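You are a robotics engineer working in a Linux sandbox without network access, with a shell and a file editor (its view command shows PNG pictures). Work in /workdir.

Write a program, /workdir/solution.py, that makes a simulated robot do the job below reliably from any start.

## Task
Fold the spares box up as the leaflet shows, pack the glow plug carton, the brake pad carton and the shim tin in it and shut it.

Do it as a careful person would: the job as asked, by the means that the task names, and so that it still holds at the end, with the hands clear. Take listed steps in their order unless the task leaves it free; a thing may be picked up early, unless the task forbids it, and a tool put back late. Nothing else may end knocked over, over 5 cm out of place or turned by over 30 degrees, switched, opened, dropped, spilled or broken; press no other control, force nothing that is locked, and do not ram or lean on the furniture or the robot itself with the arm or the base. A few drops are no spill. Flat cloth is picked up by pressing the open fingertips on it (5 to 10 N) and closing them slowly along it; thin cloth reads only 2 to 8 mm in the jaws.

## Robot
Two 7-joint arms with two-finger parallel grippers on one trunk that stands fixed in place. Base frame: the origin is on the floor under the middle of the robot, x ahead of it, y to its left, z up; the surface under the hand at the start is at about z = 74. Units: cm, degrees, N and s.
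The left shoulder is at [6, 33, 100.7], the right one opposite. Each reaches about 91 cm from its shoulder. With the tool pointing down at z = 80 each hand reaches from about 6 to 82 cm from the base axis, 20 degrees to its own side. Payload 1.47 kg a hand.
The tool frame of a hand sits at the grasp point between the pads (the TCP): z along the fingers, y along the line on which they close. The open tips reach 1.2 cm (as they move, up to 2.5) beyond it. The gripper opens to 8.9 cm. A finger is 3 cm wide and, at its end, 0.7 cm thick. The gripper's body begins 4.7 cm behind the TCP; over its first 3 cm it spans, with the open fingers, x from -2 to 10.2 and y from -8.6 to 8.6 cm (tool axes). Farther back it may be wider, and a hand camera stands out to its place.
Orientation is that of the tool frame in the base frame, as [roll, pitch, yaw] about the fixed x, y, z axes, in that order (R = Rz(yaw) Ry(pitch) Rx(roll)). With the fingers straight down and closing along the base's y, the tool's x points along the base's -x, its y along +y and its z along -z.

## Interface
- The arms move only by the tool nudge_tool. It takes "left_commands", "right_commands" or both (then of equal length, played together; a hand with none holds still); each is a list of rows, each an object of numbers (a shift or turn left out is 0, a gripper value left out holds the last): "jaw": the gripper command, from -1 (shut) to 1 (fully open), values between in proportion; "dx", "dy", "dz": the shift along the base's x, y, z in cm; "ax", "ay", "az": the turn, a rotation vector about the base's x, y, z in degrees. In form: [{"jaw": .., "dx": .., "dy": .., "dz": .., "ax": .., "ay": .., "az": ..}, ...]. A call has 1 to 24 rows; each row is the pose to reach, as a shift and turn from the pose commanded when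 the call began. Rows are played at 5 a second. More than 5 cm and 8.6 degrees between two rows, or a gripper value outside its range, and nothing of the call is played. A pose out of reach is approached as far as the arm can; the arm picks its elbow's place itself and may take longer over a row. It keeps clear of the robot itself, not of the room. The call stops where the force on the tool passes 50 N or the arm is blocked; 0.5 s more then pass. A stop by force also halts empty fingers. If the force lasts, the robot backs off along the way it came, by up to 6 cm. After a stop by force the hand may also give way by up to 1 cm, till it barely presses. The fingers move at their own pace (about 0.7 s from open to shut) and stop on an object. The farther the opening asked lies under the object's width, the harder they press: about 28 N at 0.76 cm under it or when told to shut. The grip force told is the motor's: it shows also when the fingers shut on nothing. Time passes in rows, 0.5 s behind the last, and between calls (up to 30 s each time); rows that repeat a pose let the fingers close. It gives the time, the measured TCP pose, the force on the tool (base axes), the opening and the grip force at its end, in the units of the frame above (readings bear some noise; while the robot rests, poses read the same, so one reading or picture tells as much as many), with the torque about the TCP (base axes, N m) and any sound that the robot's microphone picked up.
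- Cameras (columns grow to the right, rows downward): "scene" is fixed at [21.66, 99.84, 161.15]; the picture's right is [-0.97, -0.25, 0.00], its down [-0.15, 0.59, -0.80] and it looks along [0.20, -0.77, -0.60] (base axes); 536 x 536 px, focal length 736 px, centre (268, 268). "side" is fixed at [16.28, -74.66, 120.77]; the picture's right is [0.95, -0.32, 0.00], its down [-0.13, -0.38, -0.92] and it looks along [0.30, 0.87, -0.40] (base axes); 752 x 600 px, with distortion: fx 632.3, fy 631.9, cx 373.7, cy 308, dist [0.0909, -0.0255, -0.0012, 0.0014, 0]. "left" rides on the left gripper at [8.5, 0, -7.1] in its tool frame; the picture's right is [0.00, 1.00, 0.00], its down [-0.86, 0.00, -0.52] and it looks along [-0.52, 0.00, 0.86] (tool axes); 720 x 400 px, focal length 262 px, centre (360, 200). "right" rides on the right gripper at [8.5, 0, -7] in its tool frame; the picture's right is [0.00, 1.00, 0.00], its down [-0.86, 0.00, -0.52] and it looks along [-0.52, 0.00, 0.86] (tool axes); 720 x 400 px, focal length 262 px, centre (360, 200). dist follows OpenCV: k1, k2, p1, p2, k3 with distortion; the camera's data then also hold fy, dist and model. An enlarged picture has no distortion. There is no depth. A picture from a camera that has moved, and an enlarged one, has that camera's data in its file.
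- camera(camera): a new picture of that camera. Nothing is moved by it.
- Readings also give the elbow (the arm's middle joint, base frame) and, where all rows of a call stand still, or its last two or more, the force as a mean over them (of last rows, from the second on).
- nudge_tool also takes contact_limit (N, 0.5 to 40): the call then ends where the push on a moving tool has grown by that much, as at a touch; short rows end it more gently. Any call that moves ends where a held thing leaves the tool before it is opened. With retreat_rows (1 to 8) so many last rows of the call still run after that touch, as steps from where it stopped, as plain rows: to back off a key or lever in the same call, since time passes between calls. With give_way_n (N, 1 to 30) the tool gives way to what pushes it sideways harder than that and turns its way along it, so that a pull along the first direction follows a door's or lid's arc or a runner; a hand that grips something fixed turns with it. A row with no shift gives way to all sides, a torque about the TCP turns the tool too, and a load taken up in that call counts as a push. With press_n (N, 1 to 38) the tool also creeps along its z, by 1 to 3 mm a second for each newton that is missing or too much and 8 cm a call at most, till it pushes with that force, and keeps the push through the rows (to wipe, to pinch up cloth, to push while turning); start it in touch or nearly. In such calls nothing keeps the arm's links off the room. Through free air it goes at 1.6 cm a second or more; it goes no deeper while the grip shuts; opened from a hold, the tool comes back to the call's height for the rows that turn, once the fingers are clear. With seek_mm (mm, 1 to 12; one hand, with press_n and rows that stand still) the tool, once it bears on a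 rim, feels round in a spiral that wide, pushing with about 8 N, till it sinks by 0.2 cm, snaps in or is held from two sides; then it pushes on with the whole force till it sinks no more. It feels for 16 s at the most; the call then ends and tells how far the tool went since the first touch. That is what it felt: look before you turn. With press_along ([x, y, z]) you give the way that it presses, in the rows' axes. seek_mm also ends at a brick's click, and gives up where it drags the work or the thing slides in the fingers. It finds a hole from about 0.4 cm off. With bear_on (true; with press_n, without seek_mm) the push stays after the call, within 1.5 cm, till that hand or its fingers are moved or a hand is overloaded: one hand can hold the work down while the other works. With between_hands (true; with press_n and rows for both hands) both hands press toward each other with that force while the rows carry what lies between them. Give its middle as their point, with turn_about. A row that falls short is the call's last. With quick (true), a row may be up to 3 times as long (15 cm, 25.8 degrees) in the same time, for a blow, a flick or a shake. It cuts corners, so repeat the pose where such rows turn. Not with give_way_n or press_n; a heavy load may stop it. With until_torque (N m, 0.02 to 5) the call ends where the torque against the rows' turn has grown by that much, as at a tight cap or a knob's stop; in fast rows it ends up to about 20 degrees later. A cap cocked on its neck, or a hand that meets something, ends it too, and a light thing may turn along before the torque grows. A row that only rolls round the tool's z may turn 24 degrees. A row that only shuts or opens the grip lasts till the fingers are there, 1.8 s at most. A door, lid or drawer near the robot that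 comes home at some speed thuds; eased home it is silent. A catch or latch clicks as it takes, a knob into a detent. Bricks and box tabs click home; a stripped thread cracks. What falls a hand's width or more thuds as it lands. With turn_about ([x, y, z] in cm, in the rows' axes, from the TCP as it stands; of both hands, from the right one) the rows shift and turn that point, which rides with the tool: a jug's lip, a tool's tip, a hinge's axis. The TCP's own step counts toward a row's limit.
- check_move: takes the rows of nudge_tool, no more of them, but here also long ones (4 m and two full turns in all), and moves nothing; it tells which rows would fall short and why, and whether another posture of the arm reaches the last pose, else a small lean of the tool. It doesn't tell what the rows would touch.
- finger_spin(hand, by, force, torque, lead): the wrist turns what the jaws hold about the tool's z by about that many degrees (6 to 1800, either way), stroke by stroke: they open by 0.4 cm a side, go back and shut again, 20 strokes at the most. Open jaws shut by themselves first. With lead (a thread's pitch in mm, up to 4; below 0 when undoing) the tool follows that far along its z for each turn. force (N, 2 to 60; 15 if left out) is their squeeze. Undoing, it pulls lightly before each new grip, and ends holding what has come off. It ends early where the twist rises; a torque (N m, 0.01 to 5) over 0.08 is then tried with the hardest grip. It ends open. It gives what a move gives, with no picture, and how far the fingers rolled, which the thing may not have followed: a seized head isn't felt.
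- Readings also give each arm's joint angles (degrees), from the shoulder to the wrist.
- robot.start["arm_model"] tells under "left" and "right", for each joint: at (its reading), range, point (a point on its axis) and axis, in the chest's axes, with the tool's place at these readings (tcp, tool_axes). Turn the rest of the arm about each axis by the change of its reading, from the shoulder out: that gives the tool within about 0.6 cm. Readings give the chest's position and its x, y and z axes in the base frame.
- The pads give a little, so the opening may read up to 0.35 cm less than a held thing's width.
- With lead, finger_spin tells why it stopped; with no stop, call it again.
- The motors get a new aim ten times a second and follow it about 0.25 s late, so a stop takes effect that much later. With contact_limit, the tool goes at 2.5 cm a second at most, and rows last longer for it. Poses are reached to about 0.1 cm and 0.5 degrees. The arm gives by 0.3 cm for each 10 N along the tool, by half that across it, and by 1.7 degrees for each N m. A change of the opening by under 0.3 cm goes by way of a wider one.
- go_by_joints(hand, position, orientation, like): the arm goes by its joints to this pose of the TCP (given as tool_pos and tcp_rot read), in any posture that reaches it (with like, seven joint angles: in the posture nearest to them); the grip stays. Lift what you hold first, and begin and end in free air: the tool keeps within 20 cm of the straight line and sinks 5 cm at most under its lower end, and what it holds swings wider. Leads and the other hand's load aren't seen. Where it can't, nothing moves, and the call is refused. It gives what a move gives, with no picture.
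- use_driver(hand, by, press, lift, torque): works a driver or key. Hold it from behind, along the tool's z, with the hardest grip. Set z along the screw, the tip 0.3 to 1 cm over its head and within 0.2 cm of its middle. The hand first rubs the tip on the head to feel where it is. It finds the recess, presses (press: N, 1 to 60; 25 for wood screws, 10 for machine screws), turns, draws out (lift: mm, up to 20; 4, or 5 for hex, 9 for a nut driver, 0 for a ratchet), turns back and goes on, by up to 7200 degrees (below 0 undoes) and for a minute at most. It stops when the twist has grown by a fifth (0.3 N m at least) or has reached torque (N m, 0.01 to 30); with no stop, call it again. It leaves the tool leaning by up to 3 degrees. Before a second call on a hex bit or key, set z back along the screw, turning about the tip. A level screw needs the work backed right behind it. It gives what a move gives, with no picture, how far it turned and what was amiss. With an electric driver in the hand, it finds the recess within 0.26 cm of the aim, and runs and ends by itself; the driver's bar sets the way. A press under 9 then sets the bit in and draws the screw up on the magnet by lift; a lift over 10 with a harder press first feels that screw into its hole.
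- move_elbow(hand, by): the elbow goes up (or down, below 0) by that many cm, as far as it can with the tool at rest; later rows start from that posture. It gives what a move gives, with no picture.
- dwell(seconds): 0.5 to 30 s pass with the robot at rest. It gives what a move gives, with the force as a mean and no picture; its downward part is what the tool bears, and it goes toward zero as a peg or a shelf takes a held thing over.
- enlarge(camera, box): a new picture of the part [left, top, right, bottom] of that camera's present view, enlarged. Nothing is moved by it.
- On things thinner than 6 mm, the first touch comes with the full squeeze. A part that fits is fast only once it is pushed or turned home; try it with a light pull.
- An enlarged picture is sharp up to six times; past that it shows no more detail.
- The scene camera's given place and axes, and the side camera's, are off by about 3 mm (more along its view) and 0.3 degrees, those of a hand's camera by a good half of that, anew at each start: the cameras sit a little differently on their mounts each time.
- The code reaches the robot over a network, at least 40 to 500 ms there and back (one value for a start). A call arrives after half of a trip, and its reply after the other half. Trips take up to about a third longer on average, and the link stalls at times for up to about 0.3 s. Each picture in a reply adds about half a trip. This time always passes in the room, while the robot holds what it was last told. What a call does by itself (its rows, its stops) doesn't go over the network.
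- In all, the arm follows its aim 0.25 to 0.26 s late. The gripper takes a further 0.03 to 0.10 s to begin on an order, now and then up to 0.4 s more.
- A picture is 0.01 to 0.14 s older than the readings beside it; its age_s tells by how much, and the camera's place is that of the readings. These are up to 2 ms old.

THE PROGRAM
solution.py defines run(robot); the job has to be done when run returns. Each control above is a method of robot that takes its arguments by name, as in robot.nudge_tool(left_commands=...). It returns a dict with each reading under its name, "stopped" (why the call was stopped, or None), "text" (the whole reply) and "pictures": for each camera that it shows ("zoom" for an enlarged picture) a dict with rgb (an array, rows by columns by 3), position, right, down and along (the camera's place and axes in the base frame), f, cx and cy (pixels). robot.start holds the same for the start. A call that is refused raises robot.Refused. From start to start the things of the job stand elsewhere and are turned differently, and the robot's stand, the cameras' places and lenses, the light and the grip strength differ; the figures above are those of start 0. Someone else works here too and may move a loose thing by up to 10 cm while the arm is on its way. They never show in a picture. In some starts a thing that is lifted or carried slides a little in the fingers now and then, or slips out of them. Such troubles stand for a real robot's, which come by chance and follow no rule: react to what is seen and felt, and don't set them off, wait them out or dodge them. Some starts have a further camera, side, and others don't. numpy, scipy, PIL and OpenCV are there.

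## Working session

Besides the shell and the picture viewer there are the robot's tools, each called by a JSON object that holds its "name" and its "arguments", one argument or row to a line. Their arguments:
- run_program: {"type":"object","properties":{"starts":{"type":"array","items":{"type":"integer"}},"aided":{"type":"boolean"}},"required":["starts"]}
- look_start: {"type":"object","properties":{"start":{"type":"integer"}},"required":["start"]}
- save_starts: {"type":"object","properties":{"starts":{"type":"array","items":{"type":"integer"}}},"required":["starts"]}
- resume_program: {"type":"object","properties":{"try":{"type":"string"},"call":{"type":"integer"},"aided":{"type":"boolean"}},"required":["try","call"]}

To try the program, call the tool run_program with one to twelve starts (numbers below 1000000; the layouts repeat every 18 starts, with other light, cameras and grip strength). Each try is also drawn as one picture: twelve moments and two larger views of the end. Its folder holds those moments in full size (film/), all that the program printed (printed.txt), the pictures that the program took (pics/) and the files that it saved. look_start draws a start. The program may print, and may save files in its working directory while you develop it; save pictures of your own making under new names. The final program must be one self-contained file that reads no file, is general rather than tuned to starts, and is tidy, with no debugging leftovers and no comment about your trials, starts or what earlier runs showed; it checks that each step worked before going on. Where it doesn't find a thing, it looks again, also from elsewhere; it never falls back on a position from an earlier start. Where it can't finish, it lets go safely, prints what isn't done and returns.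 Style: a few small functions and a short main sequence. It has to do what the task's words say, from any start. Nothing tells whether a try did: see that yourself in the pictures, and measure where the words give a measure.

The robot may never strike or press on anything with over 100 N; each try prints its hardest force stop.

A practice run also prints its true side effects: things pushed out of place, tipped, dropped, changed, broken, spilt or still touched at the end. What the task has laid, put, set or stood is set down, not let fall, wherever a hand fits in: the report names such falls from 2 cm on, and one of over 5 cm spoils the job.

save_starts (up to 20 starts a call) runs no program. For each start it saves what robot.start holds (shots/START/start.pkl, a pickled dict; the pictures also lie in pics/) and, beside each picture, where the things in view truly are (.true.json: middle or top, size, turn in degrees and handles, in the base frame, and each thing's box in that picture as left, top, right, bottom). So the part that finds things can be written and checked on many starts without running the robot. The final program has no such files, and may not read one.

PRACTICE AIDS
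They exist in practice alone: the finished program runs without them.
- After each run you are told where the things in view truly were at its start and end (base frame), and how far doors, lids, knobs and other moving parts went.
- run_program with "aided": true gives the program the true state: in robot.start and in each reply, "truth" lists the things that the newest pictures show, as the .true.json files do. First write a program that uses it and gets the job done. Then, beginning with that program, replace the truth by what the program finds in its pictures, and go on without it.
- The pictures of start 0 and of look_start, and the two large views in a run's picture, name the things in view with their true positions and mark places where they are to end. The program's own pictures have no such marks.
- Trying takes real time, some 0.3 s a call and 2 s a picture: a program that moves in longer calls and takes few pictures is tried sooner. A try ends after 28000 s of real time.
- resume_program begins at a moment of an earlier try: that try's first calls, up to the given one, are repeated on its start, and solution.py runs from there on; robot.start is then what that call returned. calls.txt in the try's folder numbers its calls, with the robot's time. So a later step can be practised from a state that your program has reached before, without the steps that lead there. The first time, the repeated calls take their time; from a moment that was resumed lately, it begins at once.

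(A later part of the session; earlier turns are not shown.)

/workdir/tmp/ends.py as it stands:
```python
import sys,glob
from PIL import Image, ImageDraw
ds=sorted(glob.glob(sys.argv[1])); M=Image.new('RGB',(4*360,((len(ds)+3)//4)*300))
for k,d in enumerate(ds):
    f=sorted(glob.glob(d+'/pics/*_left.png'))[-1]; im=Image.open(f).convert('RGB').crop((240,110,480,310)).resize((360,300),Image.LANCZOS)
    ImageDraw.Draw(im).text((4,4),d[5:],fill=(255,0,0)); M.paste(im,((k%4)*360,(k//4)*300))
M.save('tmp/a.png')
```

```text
truly, at the start (base frame, cm): spares box middle [37.6, 3.3, 74.1], turned -121.0 degrees; glow plug carton middle [28.0, 22.4, 74.9], turned 103.0 degrees; spares box inside top [37.7, 3.3, 74.3], turned -121.0 degrees; brake pad carton middle [45.5, 21.5, 74.9], turned 108.0 degrees; shim tin middle [35.3, -18.1, 74.9], turned 146.0 degrees; spares box back wall middle [45.6, -1.4, 74.1], turned to -0.0 degrees (shut 90.0, open 0.0); spares box right back ear middle [40.5, -9.8, 74.1], turned to 0.0 degrees (shut 90.0, open 0.0); spares box lid middle [53.1, -6.0, 74.1], turned to 0.0 degrees (shut 90.0, open 0.0); spares box right lid wing middle [48.8, -13.7, 74.1], turned to 0.0 degrees (shut 90.0, open 0.0); spares box right side middle [32.5, -5.1, 74.1], turned to 0.0 degrees (shut 90.0, open 0.0); spares box left back ear middle [50.6, 7.0, 74.1], turned to 0.0 degrees (shut 90.0, open 0.0); spares box left lid wing middle [57.9, 1.5, 74.1], turned to 0.0 degrees (shut 90.0, open 0.0); spares box lid flap middle [60.3, -10.3, 74.1], turned to 0.0 degrees (shut 90.0, open 0.0); spares box left side middle [42.6, 11.8, 74.1], turned to 0.0 degrees (shut 90.0, open 0.0); spares box front wall middle [29.6, 8.1, 74.1], turned to -0.0 degrees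 (shut 90.0, open 0.0); spares box right front ear middle [24.4, -0.2, 74.1], turned to -0.0 degrees (shut 90.0, open 0.0)
truly, at the end (base frame, cm): spares box middle [45.8, 2.9, 74.1], turned -93.0 degrees; glow plug carton middle [44.0, -1.1, 75.2], turned -3.0 degrees; spares box inside top [46.0, 2.9, 74.3], turned -93.0 degrees; brake pad carton middle [44.7, 7.0, 75.2], turned -3.0 degrees; shim tin middle [49.0, 3.0, 75.2], turned 158.0 degrees; sealed bearing middle [51.5, -37.0, 74.4], turned -90.0 degrees; sealed bearing middle [51.5, -43.0, 74.4], turned -90.0 degrees; sealed bearing middle [57.5, -37.0, 74.4], turned -90.0 degrees; sealed bearing middle [57.5, -43.0, 74.4], turned -90.0 degrees; input shaft middle [66.0, -35.5, 78.3], turned -90.0 degrees; spares box left side middle [46.2, 10.6, 76.3], turned to 89.1 degrees (shut 90.0, open 0.0); spares box left lid wing middle [46.4, 10.1, 76.8], turned to 87.3 degrees (shut 90.0, open 0.0); geared output shaft middle [66.0, -42.5, 77.3], turned -90.0 degrees; spares box left front ear middle [39.2, 8.2, 76.3], turned to 89.5 degrees (shut 90.0, open 0.0); spares box wall top middle [39.0, 3.2, 78.5], turned to 89.3 degrees (shut 90.0, open 0.0); spares box left back ear middle [52.9, 7.8, 76.3], turned to 89.5 degrees (shut 90.0, open 0.0)
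truly, parts that move: spares box back wall turns from 90 (shut) to 0 (open) degrees: -0 at the start, -1.1 to 90.6 on the way, 89.4 at the end; spares box right back ear turns from 90 (shut) to 0 (open) degrees: 0 at the start, -26.9 to 162.6 on the way, 89.5 at the end; spares box lid turns from 90 (shut) to 0 (open) degrees: 0 at the start, -0.3 to 90.9 on the way, 90.9 at the end; spares box right lid wing turns from 90 (shut) to 0 (open) degrees: 0 at the start, -0.8 to 87.3 on the way, 87.3 at the end; spares box right side turns from 90 (shut) to 0 (open) degrees: 0 at the start, 0 to 145.6 on the way, 89.1 at the end; spares box left back ear turns from 90 (shut) to 0 (open) degrees: 0 at the start, -27.9 to 164.4 on the way, 89.5 at the end; spares box left lid wing turns from 90 (shut) to 0 (open) degrees: 0 at the start, 0 to 88.6 on the way, 87.3 at the end; spares box lid flap turns from 90 (shut) to 0 (open) degrees: 0 at the start, 0 to 101.9 on the way, 87.9 at the end
Mishap: a place is out of reach
The box is packed and shut.

start 1219: the program ran to its end; ended at 615 s after 281 calls; force stops 0; side effects: none; picture: runs/082_start1219/film.png
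truly, at the start (base frame, cm): spares box middle [45.2, -3.0, 74.1], turned -60.0 degrees; glow plug carton middle [41.8, 18.2, 74.9], turned -18.0 degrees; spares box inside top [45.3, -2.9, 74.3], turned -60.0 degrees; brake pad carton middle [56.2, 20.7, 74.9], turned 12.0 degrees; shim tin middle [44.5, -24.3, 74.9], turned 170.0 degrees; spares box right front ear middle [41.8, -16.3, 74.1], turned to -0.0 degrees (shut 90.0, open 0.0); spares box right side middle [50.1, -11.5, 74.1], turned to 0.0 degrees (shut 90.0, open 0.0); spares box front wall middle [37.1, -7.7, 74.1], turned to -0.0 degrees (shut 90.0, open 0.0); spares box left back ear middle [48.4, 10.1, 74.1], turned to 0.0 degrees (shut 90.0, open 0.0); spares box wall top middle [34.9, -8.9, 74.1], turned to -0.0 degrees (shut 90.0, open 0.0); spares box inner wall middle [32.8, -10.1, 74.1], turned to 0.0 degrees (shut 90.0, open 0.0); spares box left side middle [40.3, 5.5, 74.1], turned to 0.0 degrees (shut 90.0, open 0.0); spares box left lid wing middle [56.8, 13.8, 74.1], turned to 0.0 degrees (shut 90.0, open 0.0); spares box right back ear middle [58.1, -6.9, 74.1], turned to 0.0 degrees (shut 90.0, open 0.0); spares box back wall middle [53.3, 1.6, 74.1], turned to -0.0 degrees (shut 90.0, open 0.0); spares box left front ear middle [32.1, 0.7, 74.1], turned to -0.0 degrees (shut 90.0, open 0.0)
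truly, at the end (base frame, cm): spares box middle [45.7, 0.3, 74.1], turned -90.0 degrees; glow plug carton middle [43.5, -3.6, 75.2], turned 1.0 degrees; spares box inside top [45.9, 0.3, 74.3], turned -90.0 degrees; brake pad carton middle [44.2, 4.3, 75.2], turned 0.0 degrees; shim tin middle [49.0, 0.6, 75.2], turned -175.0 degrees; sealed bearing middle [61.5, -42.0, 74.4], turned -90.0 degrees; sealed bearing middle [61.5, -48.0, 74.4], turned -90.0 degrees; spares box left side middle [45.6, 7.9, 76.3], turned to 89.1 degrees (shut 90.0, open 0.0); spares box left lid wing middle [45.9, 7.5, 76.8], turned to 87.3 degrees (shut 90.0, open 0.0); sealed bearing middle [67.5, -42.0, 74.4], turned -90.0 degrees; spares box right side middle [45.8, -7.4, 76.3], turned to 89.1 degrees (shut 90.0, open 0.0); spares box right lid wing middle [46.0, -7.0, 76.8], turned to 87.3 degrees (shut 90.0, open 0.0); spares box left front ear middle [38.8, 5.2, 76.3], turned to 89.5 degrees (shut 90.0, open 0.0); sealed bearing middle [67.5, -48.0, 74.4], turned -90.0 degrees; spares box right front ear middle [38.9, -4.8, 76.3], turned to 89.5 degrees (shut 90.0, open 0.0)
truly, parts that move: spares box right front ear turns from 90 (shut) to 0 (open) degrees: -0 at the start, -27.9 to 160.2 on the way, 89.5 at the end; spares box right side turns from 90 (shut) to 0 (open) degrees: 0 at the start, 0 to 146.4 on the way, 89.1 at the end; spares box front wall turns from 90 (shut) to 0 (open) degrees: -0 at the start, -0.2 to 90.7 on the way, 89.4 at the end; spares box left back ear turns from 90 (shut) to 0 (open) degrees: 0 at the start, -25.9 to 162.2 on the way, 89.5 at the end; spares box wall top turns from 90 (shut) to 0 (open) degrees: -0 at the start, -0 to 89.1 on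 the way, 89.1 at the end; spares box inner wall turns from 90 (shut) to 0 (open) degrees: 0 at the start, 0 to 109.8 on the way, 91.3 at the end; spares box left side turns from 90 (shut) to 0 (open) degrees: 0 at the start, 0 to 145.3 on the way, 89.1 at the end; spares box left lid wing turns from 90 (shut) to 0 (open) degrees: 0 at the start, 0 to 96.8 on the way, 87.3 at the end
The box is packed and shut.

start 1220: the program ran to its end; ended at 591 s after 278 calls; force stops 0; side effects: none; picture: runs/082_start1220/film.png
truly, at the start (base frame, cm): spares box middle [40.5, 1.7, 74.1], turned -74.0 degrees; glow plug carton middle [55.0, 20.3, 74.9], turned 96.0 degrees; spares box inside top [40.7, 1.7, 74.3], turned -74.0 degrees; brake pad carton middle [29.0, 19.8, 74.9], turned -76.0 degrees; shim tin middle [36.2, -22.4, 74.9], turned -163.0 degrees; spares box left back ear middle [46.8, 13.6, 74.1], turned to 0.0 degrees (shut 90.0, open 0.0); spares box left lid wing middle [55.9, 15.1, 74.1], turned to 0.0 degrees (shut 90.0, open 0.0); spares box left side middle [37.9, 11.1, 74.1], turned to 0.0 degrees (shut 90.0, open 0.0); spares box back wall middle [49.5, 4.2, 74.1], turned to -0.0 degrees (shut 90.0, open 0.0); spares box lid middle [58.0, 6.5, 74.1], turned to 0.0 degrees (shut 90.0, open 0.0); spares box right front ear middle [33.9, -10.3, 74.1], turned to -0.0 degrees (shut 90.0, open 0.0); spares box right side middle [43.1, -7.8, 74.1], turned to 0.0 degrees (shut 90.0, open 0.0); spares box lid flap middle [66.0, 8.8, 74.1], turned to 0.0 degrees (shut 90.0, open 0.0); spares box front wall middle [31.5, -0.8, 74.1], turned to -0.0 degrees (shut 90.0, open 0.0); spares box wall top middle [29.1, -1.5, 74.1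], turned to -0.0 degrees (shut 90.0, open 0.0); spares box left front ear middle [28.7, 8.6, 74.1], turned to -0.0 degrees (shut 90.0, open 0.0)
truly, at the end (base frame, cm): spares box middle [46.1, 1.7, 74.1], turned -87.0 degrees; glow plug carton middle [44.5, -2.4, 75.2], turned 2.0 degrees; spares box inside top [46.3, 1.7, 74.3], turned -87.0 degrees; brake pad carton middle [44.1, 5.4, 75.2], turned -176.0 degrees; shim tin middle [49.2, 2.1, 75.2], turned -145.0 degrees; sealed bearing middle [56.5, -42.0, 74.4], turned -90.0 degrees; sealed bearing middle [56.5, -48.0, 74.4], turned -90.0 degrees; sealed bearing middle [62.5, -42.0, 74.4], turned -90.0 degrees; sealed bearing middle [62.5, -48.0, 74.4], turned -90.0 degrees; spares box left side middle [45.7, 9.4, 76.3], turned to 89.1 degrees (shut 90.0, open 0.0); spares box left lid wing middle [46.1, 9.0, 76.8], turned to 87.3 degrees (shut 90.0, open 0.0); spares box left front ear middle [39.0, 6.4, 76.3], turned to 89.5 degrees (shut 90.0, open 0.0); input shaft middle [71.0, -40.5, 78.3], turned -90.0 degrees; spares box right side middle [46.5, -5.9, 76.3], turned to 89.1 degrees (shut 90.0, open 0.0); spares box right lid wing middle [46.8, -5.5, 76.8], turned to 87.3 degrees (shut 90.0, open 0.0); spares box right front ear middle [39.5, -3.6, 76.3], turned to 89.5 degrees (shut 90.0, open 0.0)
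truly, parts that move: spares box left back ear turns from 90 (shut) to 0 (open) degrees: 0 at the start, -27.9 to 162 on the way, 89.7 at the end; spares box left lid wing turns from 90 (shut) to 0 (open) degrees: 0 at the start, 0 to 99.3 on the way, 87.3 at the end; spares box left side turns from 90 (shut) to 0 (open) degrees: 0 at the start, 0 to 146.3 on the way, 89.1 at the end; spares box back wall turns from 90 (shut) to 0 (open) degrees: -0 at the start, -0.8 to 90.6 on the way, 89.1 at the end; spares box lid turns from 90 (shut) to 0 (open) degrees: 0 at the start, -0.2 to 91.2 on the way, 91.2 at the end; spares box right front ear turns from 90 (shut) to 0 (open) degrees: -0 at the start, -25.4 to 163.9 on the way, 89.5 at the end; spares box right side turns from 90 (shut) to 0 (open) degrees: 0 at the start, 0 to 145.1 on the way, 89.1 at the end; spares box lid flap turns from 90 (shut) to 0 (open) degrees: 0 at the start, 0 to 102.7 on the way, 87.8 at the end
The box is packed and shut.

start 1221: the program ran to its end; ended at 620 s after 293 calls; force stops 0; side effects: none; picture: runs/082_start1221/film.png
truly, at the start (base frame, cm): spares box middle [42.2, -8.3, 74.1], turned -88.0 degrees; glow plug carton middle [28.6, 8.2, 74.9], turned -116.0 degrees; spares box inside top [42.4, -8.3, 74.3], turned -88.0 degrees; brake pad carton middle [39.1, 10.6, 74.9], turned -67.0 degrees; shim tin middle [38.6, -27.0, 74.9], turned 32.0 degrees; spares box right side middle [42.7, -18.1, 74.1], turned to 0.0 degrees (shut 90.0, open 0.0); spares box right front ear middle [33.1, -18.5, 74.1], turned to -0.0 degrees (shut 90.0, open 0.0); spares box right back ear middle [51.9, -17.7, 74.1], turned to 0.0 degrees (shut 90.0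, open 0.0); spares box left side middle [41.8, 1.5, 74.1], turned to 0.0 degrees (shut 90.0, open 0.0); spares box left back ear middle [51.1, 1.9, 74.1], turned to 0.0 degrees (shut 90.0, open 0.0); spares box front wall middle [32.9, -8.7, 74.1], turned to -0.0 degrees (shut 90.0, open 0.0); spares box back wall middle [51.5, -7.9, 74.1], turned to -0.0 degrees (shut 90.0, open 0.0); spares box wall top middle [30.4, -8.8, 74.1], turned to -0.0 degrees (shut 90.0, open 0.0); spares box left front ear middle [32.3, 1.1, 74.1], turned to -0.0 degrees (shut 90.0, open 0.0); spares box inner wall middle [28.0, -8.9, 74.1], turned to 0.0 degrees (shut 90.0, open 0.0); spares box left lid wing middle [60.2, 1.3, 74.1], turned to 0.0 degrees (shut 90.0, open 0.0)
truly, at the end (base frame, cm): spares box middle [45.8, -0.3, 74.1], turned -89.0 degrees; glow plug carton middle [43.9, -4.4, 75.2], turned -180.0 degrees; spares box inside top [45.9, -0.3, 74.3], turned -89.0 degrees; brake pad carton middle [44.1, 3.6, 75.2], turned 0.0 degrees; shim tin middle [49.1, 0.1, 75.2], turned 49.0 degrees; sealed bearing middle [51.5, -47.0, 74.4], turned -90.0 degrees; sealed bearing middle [51.5, -53.0, 74.4], turned -90.0 degrees; sealed bearing middle [57.5, -47.0, 74.4], turned -90.0 degrees; sealed bearing middle [57.5, -53.0, 74.4], turned -90.0 degrees; input shaft middle [66.0, -45.5, 78.3], turned -90.0 degrees; geared output shaft middle [66.0, -52.5, 77.3], turned -90.0 degrees; spares box right side middle [45.9, -8.0, 76.3], turned to 89.1 degrees (shut 90.0, open 0.0); spares box right lid wing middle [46.1, -7.6, 76.8], turned to 87.3 degrees (shut 90.0, open 0.0); spares box left side middle [45.7, 7.4, 76.3], turned to 89.1 degrees (shut 90.0, open 0.0); spares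 box left lid wing middle [46.0, 7.0, 76.8], turned to 87.3 degrees (shut 90.0, open 0.0); spares box right front ear middle [39.0, -5.4, 76.3], turned to 89.5 degrees (shut 90.0, open 0.0)
truly, parts that move: spares box right side turns from 90 (shut) to 0 (open) degrees: 0 at the start, 0 to 144.6 on the way, 89.1 at the end; spares box right front ear turns from 90 (shut) to 0 (open) degrees: -0 at the start, -24 to 160.4 on the way, 89.5 at the end; spares box right back ear turns from 90 (shut) to 0 (open) degrees: 0 at the start, -24 to 163.7 on the way, 90 at the end; spares box left side turns from 90 (shut) to 0 (open) degrees: 0 at the start, 0 to 144.8 on the way, 89.1 at the end; spares box left back ear turns from 90 (shut) to 0 (open) degrees: 0 at the start, -24.8 to 162.7 on the way, 89.9 at the end; spares box front wall turns from 90 (shut) to 0 (open) degrees: -0 at the start, -0.2 to 90.7 on the way, 89.3 at the end; spares box back wall turns from 90 (shut) to 0 (open) degrees: -0 at the start, -0.8 to 90.6 on the way, 89.2 at the end; spares box wall top turns from 90 (shut) to 0 (open) degrees: -0 at the start, -0 to 89.3 on the way, 89.2 at the end
The box is packed and shut.

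start 1222: the program ran to its end; ended at 632 s after 285 calls; force stops 0; side effects: none; picture: runs/082_start1222/film.png
truly, at the start (base frame, cm): spares box middle [48.9, -8.7, 74.1], turned -89.0 degrees; glow plug carton middle [35.3, 8.7, 74.9], turned 99.0 degrees; spares box inside top [49.1, -8.6, 74.3], turned -89.0 degrees; brake pad carton middle [64.9, 8.0, 74.9], turned 165.0 degrees; shim tin middle [47.4, -27.4, 74.9], turned 141.0 degrees; spares box right front ear middle [39.5, -18.6, 74.1], turned to -0.0 degrees (shut 90.0, open 0.0); spares box left side middle [48.8, 1.2, 74.1], turned to 0.0 degrees (shut 90.0, open 0.0); spares box left front ear middle [39.3, 1.0, 74.1], turned to -0.0 degrees (shut 90.0, open 0.0); spares box right side middle [49.1, -18.5, 74.1], turned to 0.0 degrees (shut 90.0, open 0.0); spares box front wall middle [39.6, -8.8, 74.1], turned to -0.0 degrees (shut 90.0, open 0.0); spares box left back ear middle [58.0, 1.3, 74.1], turned to 0.0 degrees (shut 90.0, open 0.0); spares box wall top middle [37.1, -8.8, 74.1], turned to -0.0 degrees (shut 90.0, open 0.0); spares box inner wall middle [34.7, -8.9, 74.1], turned to 0.0 degrees (shut 90.0, open 0.0); spares box right back ear middle [58.3, -18.3, 74.1], turned to 0.0 degrees (shut 90.0, open 0.0); spares box back wall middle [58.2, -8.5, 74.1], turned to -0.0 degrees (shut 90.0, open 0.0); spares box left lid wing middle [67.2, 0.4, 74.1], turned to 0.0 degrees (shut 90.0, open 0.0)
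truly, at the end (base frame, cm): spares box middle [45.9, 0.0, 74.1], turned -91.0 degrees; glow plug carton middle [43.9, -4.1, 75.2], turned -1.0 degrees; spares box inside top [46.0, 0.0, 74.3], turned -91.0 degrees; brake pad carton middle [44.4, 4.0, 75.2], turned -1.0 degrees; shim tin middle [49.0, 0.2, 75.2], turned 155.0 degrees; sealed bearing middle [61.5, -52.0, 74.4], turned -90.0 degrees; sealed bearing middle [61.5, -58.0, 74.4], turned -90.0 degrees; spares box right side middle [45.8, -7.7, 76.3], turned to 89.1 degrees (shut 90.0, open 0.0); spares box right lid wing middle [46.0, -7.3, 76.8], turned to 87.3 degrees (shut 90.0, open 0.0); spares box left side middle [46.0, 7.6, 76.3], turned to 89.1 degrees (shut 90.0, open 0.0); spares box left lid wing middle [46.2, 7.2, 76.8], turned to 87.3 degrees (shut 90.0, open 0.0); spares box left front ear middle [39.1, 5.0, 76.3], turned to 89.5 degrees (shut 90.0, open 0.0); spares box right front ear middle [39.0, -4.9, 76.3], turned to 89.5 degrees (shut 90.0, open 0.0); sealed bearing middle [67.5, -52.0, 74.4], turned -90.0 degrees
truly, parts that move: spares box right front ear turns from 90 (shut) to 0 (open) degrees: -0 at the start, -27.9 to 161.1 on the way, 89.5 at the end; spares box left side turns from 90 (shut) to 0 (open) degrees: 0 at the start, 0 to 145.6 on the way, 89.1 at the end; spares box left front ear turns from 90 (shut) to 0 (open) degrees: -0 at the start, -26.9 to 162.3 on the way, 89.5 at the end; spares box right side turns from 90 (shut) to 0 (open) degrees: 0 at the start, 0 to 146 on the way, 89.1 at the end; spares box front wall turns from 90 (shut) to 0 (open) degrees: -0 at the start, -0.2 to 90.7 on the way, 89.4 at the end; spares box left back ear turns from 90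 (shut) to 0 (open) degrees: 0 at the start, -26.8 to 161.9 on the way, 90.1 at the end; spares box wall top turns from 90 (shut) to 0 (open) degrees: -0 at the start, -0 to 89 on the way, 89 at the end; spares box inner wall turns from 90 (shut) to 0 (open) degrees: 0 at the start, 0 to 109.7 on the way, 91.5 at the end
The box is packed and shut.

start 1223: the program ran to its end; ended at 698 s after 303 calls; force stops 0; side effects: none; picture: runs/082_start1223/film.png
truly, at the start (base frame, cm): spares box middle [53.9, -4.4, 74.1], turned -43.0 degrees; glow plug carton middle [39.6, 10.8, 74.9], turned 172.0 degrees; spares box inside top [54.0, -4.2, 74.3], turned -43.0 degrees; brake pad carton middle [45.8, 17.5, 74.9], turned 50.0 degrees; shim tin middle [79.5, -11.9, 74.9], turned 71.0 degrees; spares box left back ear middle [53.1, 9.1, 74.1], turned to 0.0 degrees (shut 90.0, open 0.0); spares box inner wall middle [44.2, -14.8, 74.1], turned to 0.0 degrees (shut 90.0, open 0.0); spares box left side middle [46.7, 2.3, 74.1], turned to 0.0 degrees (shut 90.0, open 0.0); spares box wall top middle [45.8, -13.0, 74.1], turned to -0.0 degrees (shut 90.0, open 0.0); spares box left lid wing middle [60.0, 15.1, 74.1], turned to 0.0 degrees (shut 90.0, open 0.0); spares box front wall middle [47.5, -11.2, 74.1], turned to -0.0 degrees (shut 90.0, open 0.0); spares box right front ear middle [54.6, -18.0, 74.1], turned to -0.0 degrees (shut 90.0, open 0.0); spares box left front ear middle [40.2, -4.6, 74.1], turned to -0.0 degrees (shut 90.0, open 0.0); spares box back wall middle [60.3, 2.5, 74.1], turned to -0.0 degrees (shut 90.0, open 0.0); spares box lid middle [66.3, 8.9, 74.1], turned to 0.0 degrees (shut 90.0, open 0.0); spares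 box right side middle [61.1, -11.1, 74.1], turned to 0.0 degrees (shut 90.0, open 0.0)
truly, at the end (base frame, cm): spares box middle [46.0, -0.4, 74.1], turned -91.0 degrees; glow plug carton middle [44.3, -4.2, 75.2], turned 178.0 degrees; spares box inside top [46.2, -0.4, 74.3], turned -91.0 degrees; brake pad carton middle [44.5, 3.6, 75.2], turned -1.0 degrees; shim tin middle [49.4, 0.4, 75.2], turned 145.0 degrees; spares box right side middle [45.9, -8.0, 76.3], turned to 89.2 degrees (shut 90.0, open 0.0); spares box right lid wing middle [46.2, -7.6, 76.8], turned to 87.3 degrees (shut 90.0, open 0.0); spares box left side middle [46.2, 7.3, 76.3], turned to 89.2 degrees (shut 90.0, open 0.0); spares box left lid wing middle [46.4, 6.9, 76.8], turned to 87.3 degrees (shut 90.0, open 0.0); spares box right front ear middle [39.1, -5.2, 76.3], turned to 89.5 degrees (shut 90.0, open 0.0); spares box left front ear middle [39.3, 4.7, 76.3], turned to 89.5 degrees (shut 90.0, open 0.0)
truly, parts that move: spares box left back ear turns from 90 (shut) to 0 (open) degrees: 0 at the start, -25.2 to 162.9 on the way, 91.5 at the end; spares box inner wall turns from 90 (shut) to 0 (open) degrees: 0 at the start, 0 to 108.8 on the way, 90 at the end; spares box left side turns from 90 (shut) to 0 (open) degrees: 0 at the start, 0 to 145 on the way, 89.2 at the end; spares box wall top turns from 90 (shut) to 0 (open) degrees: -0 at the start, -0 to 98.9 on the way, 89.6 at the end; spares box left lid wing turns from 90 (shut) to 0 (open) degrees: 0 at the start, 0 to 99 on the way, 87.3 at the end; spares box front wall turns from 90 (shut) to 0 (open) degrees: -0 at the start, -0.2 to 90.7 on the way, 89.3 at the end; spares box right front ear turns from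 90 (shut) to 0 (open) degrees: -0 at the start, -26.9 to 161.5 on the way, 89.5 at the end; spares box left front ear turns from 90 (shut) to 0 (open) degrees: -0 at the start, -25.2 to 160.2 on the way, 89.5 at the end
The box is packed and shut.
```

```bash
cd /workdir; cmp solution.py runs/082_start1206/solution.py && echo same; python3 tmp/ends.py 'runs/082_*'; for s in 082_start1207 082_start1218 082_start1221; do echo "$s"; awk '{c=($4=="nudge_tool")?"n":($4=="camera")?"C":($4=="dwell")?"W":"J"; printf "%s",c; if($1%50==0) printf "|%d@%d|",$1,$2}END{print ""}' runs/$s/calls.txt; done
```

```text
same
082_start1207
JJnCCnCCnnnnnnCCnnnnnnCCnCCnnnnnCCnnnnnnnnnnnnWnnC|50@109|CnnCCnnnnnCCnnnnnnnnnnnnnWnnCCnnnWnnnnWnnCCnnCCnnn|100@202|nnCCnnnWnnnnWnnCCnnnnnnnnnnCCnnnnWnnnnWnnnnnnnnnnn|150@316|nnnnnnnCCnCCnnnnnnnWnnnnnnCCnnCnnnnnnnnCCnnCnnnnnn|200@414|nnCCnnCnnnnnnnnnnJJnCCnnnnnnnCCnnnnnnnnnnCCnnnnCCn|250@523|nnnJnJnCCnnnnnnnnnnCCnnnnnnnnnnCCnnnnCCnnnnnCCnnn
082_start1218
JJnCCnCCnCCnnnnnCCnnnnnnnnnnnnWnnCCnnCCnnnnnCCnnnn|50@99|nnnnnnnnnnWnnCCnnnWnnnnWnnCCnnCCnnnnnCCnnnWnnnnWnn|100@209|CCnnnnnnnnnnCCnnnnWnnnnWnnnnnnnnnCCnnnnnnnnnnnnnnn|150@317|nnCCnCCnnnnnnnWnnnnnnCCnnnJJnCCnnnCnnnnnnnnCCnnnCn|200@422|nnnnnnnCCnnCnnnnnnnnCCnnnnnnnCCnnnnnnnnnnCCnnnnCCn|250@533|nnnJnJnCCnnnnnnnnnnCCnnnnnnnnnnCCnnnnCCnnnnnCCnnn
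082_start1221
JJnCCnCCnCCnnnnnCCnnnnnnnnnnnnWnnCCnnCCnnnnnCCnnnn|50@99|nnnnnnnnnWnnCCnnnWnnnnWnnCCnnCCnnnnnCCnnnWnnnnWnnC|100@210|CnnnnnnnnnnCCnnnnWnnnnWnnnnnnnnnnnnnnnnnnnnnCCnCCn|150@316|nnnnnnWnnnnnnCCnnCnnnnnnnnCCnnCnnnnnnnnCCnnCnnnnnn|200@421|nCCnnCnnnnnnnnCCnnnnnnnCCnnnnnnnnnnCCnnnnCCnnnnJnJ|250@531|nCCnnnnnnnnnnCCnnnnnnnnnnCCnnnnCCnnnnnCCnnn
```

View /workdir/tmp/a.png

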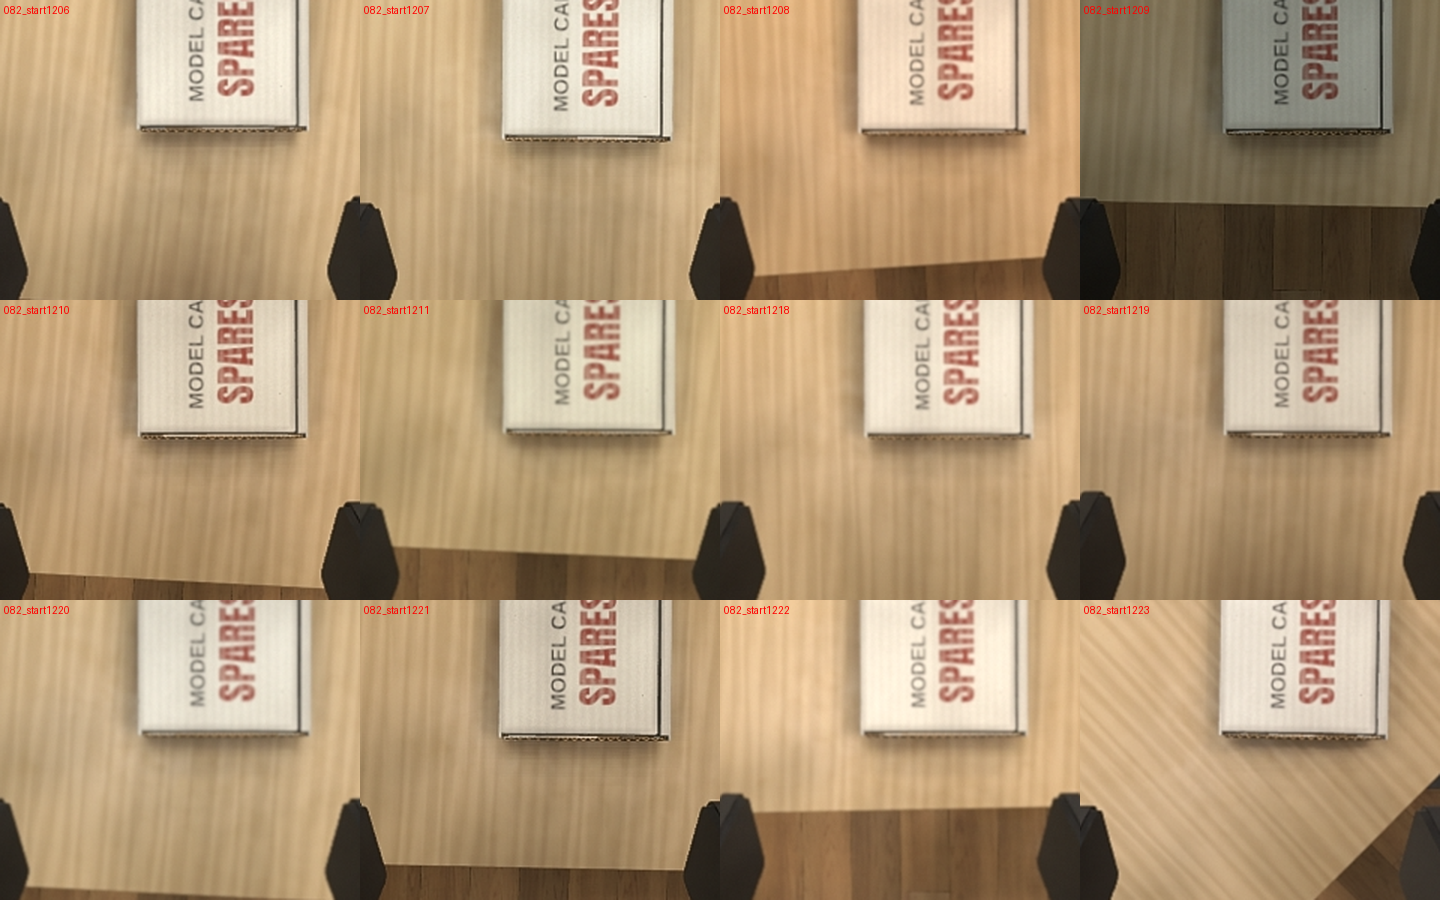

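```bash
cd /workdir && cmp solution.py tmp/solution_082.py && echo same && wc -l solution.py && ls runs | sed 's/.*_//' | sort -n | uniq | tr '\n' ' ' && grep -n "open(\|truth\|imwrite\|pickle" solution.py
```

```text
same
1428 solution.py
start0 start1 start10 start1008 start1009 start1010 start1011 start1012 start1013 start1014 start1015 start1018 start1019 start1020 start1025 start1027 start1029 start1031 start1034 start1035 start1037 start1038 start1039 start1040 start1041 start1042 start1043 start1044 start1045 start1046 start1047 start1048 start1049 start1050 start1051 start1052 start1053 start1054 start1055 start1056 start1057 start1058 start1059 start1060 start1061 start1063 start1072 start1073 start1074 start1079 start1080 start1081 start1082 start1083 start1084 start1085 start1086 start1087 start1088 start1089 start1090 start1091 start1092 start1093 start1094 start1095 start1096 start1097 start1099 start11 start1108 start1109 start1110 start1115 start1117 start1126 start1127 start1128 start1130 start1133 start1135 start1145 start1151 start1163 start1169 start1170 start1171 start1172 start1173 start1174 start1175 start1176 start1177 start1178 start1179 start1180 start1181 start1182 start1183 start1184 start1185 start1186 start1187 start1199 start12 start1205 start1206 start1207 start1208 start1209 start1210 start1211 start1218 start1219 start1220 start1221 start1222 start1223 start13 start14 start15 start16 start17 start2 start20000 start20005 start271828 start3 start31415 start4 start5 start500003 start6 start7 start777777 start8 start9 
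```

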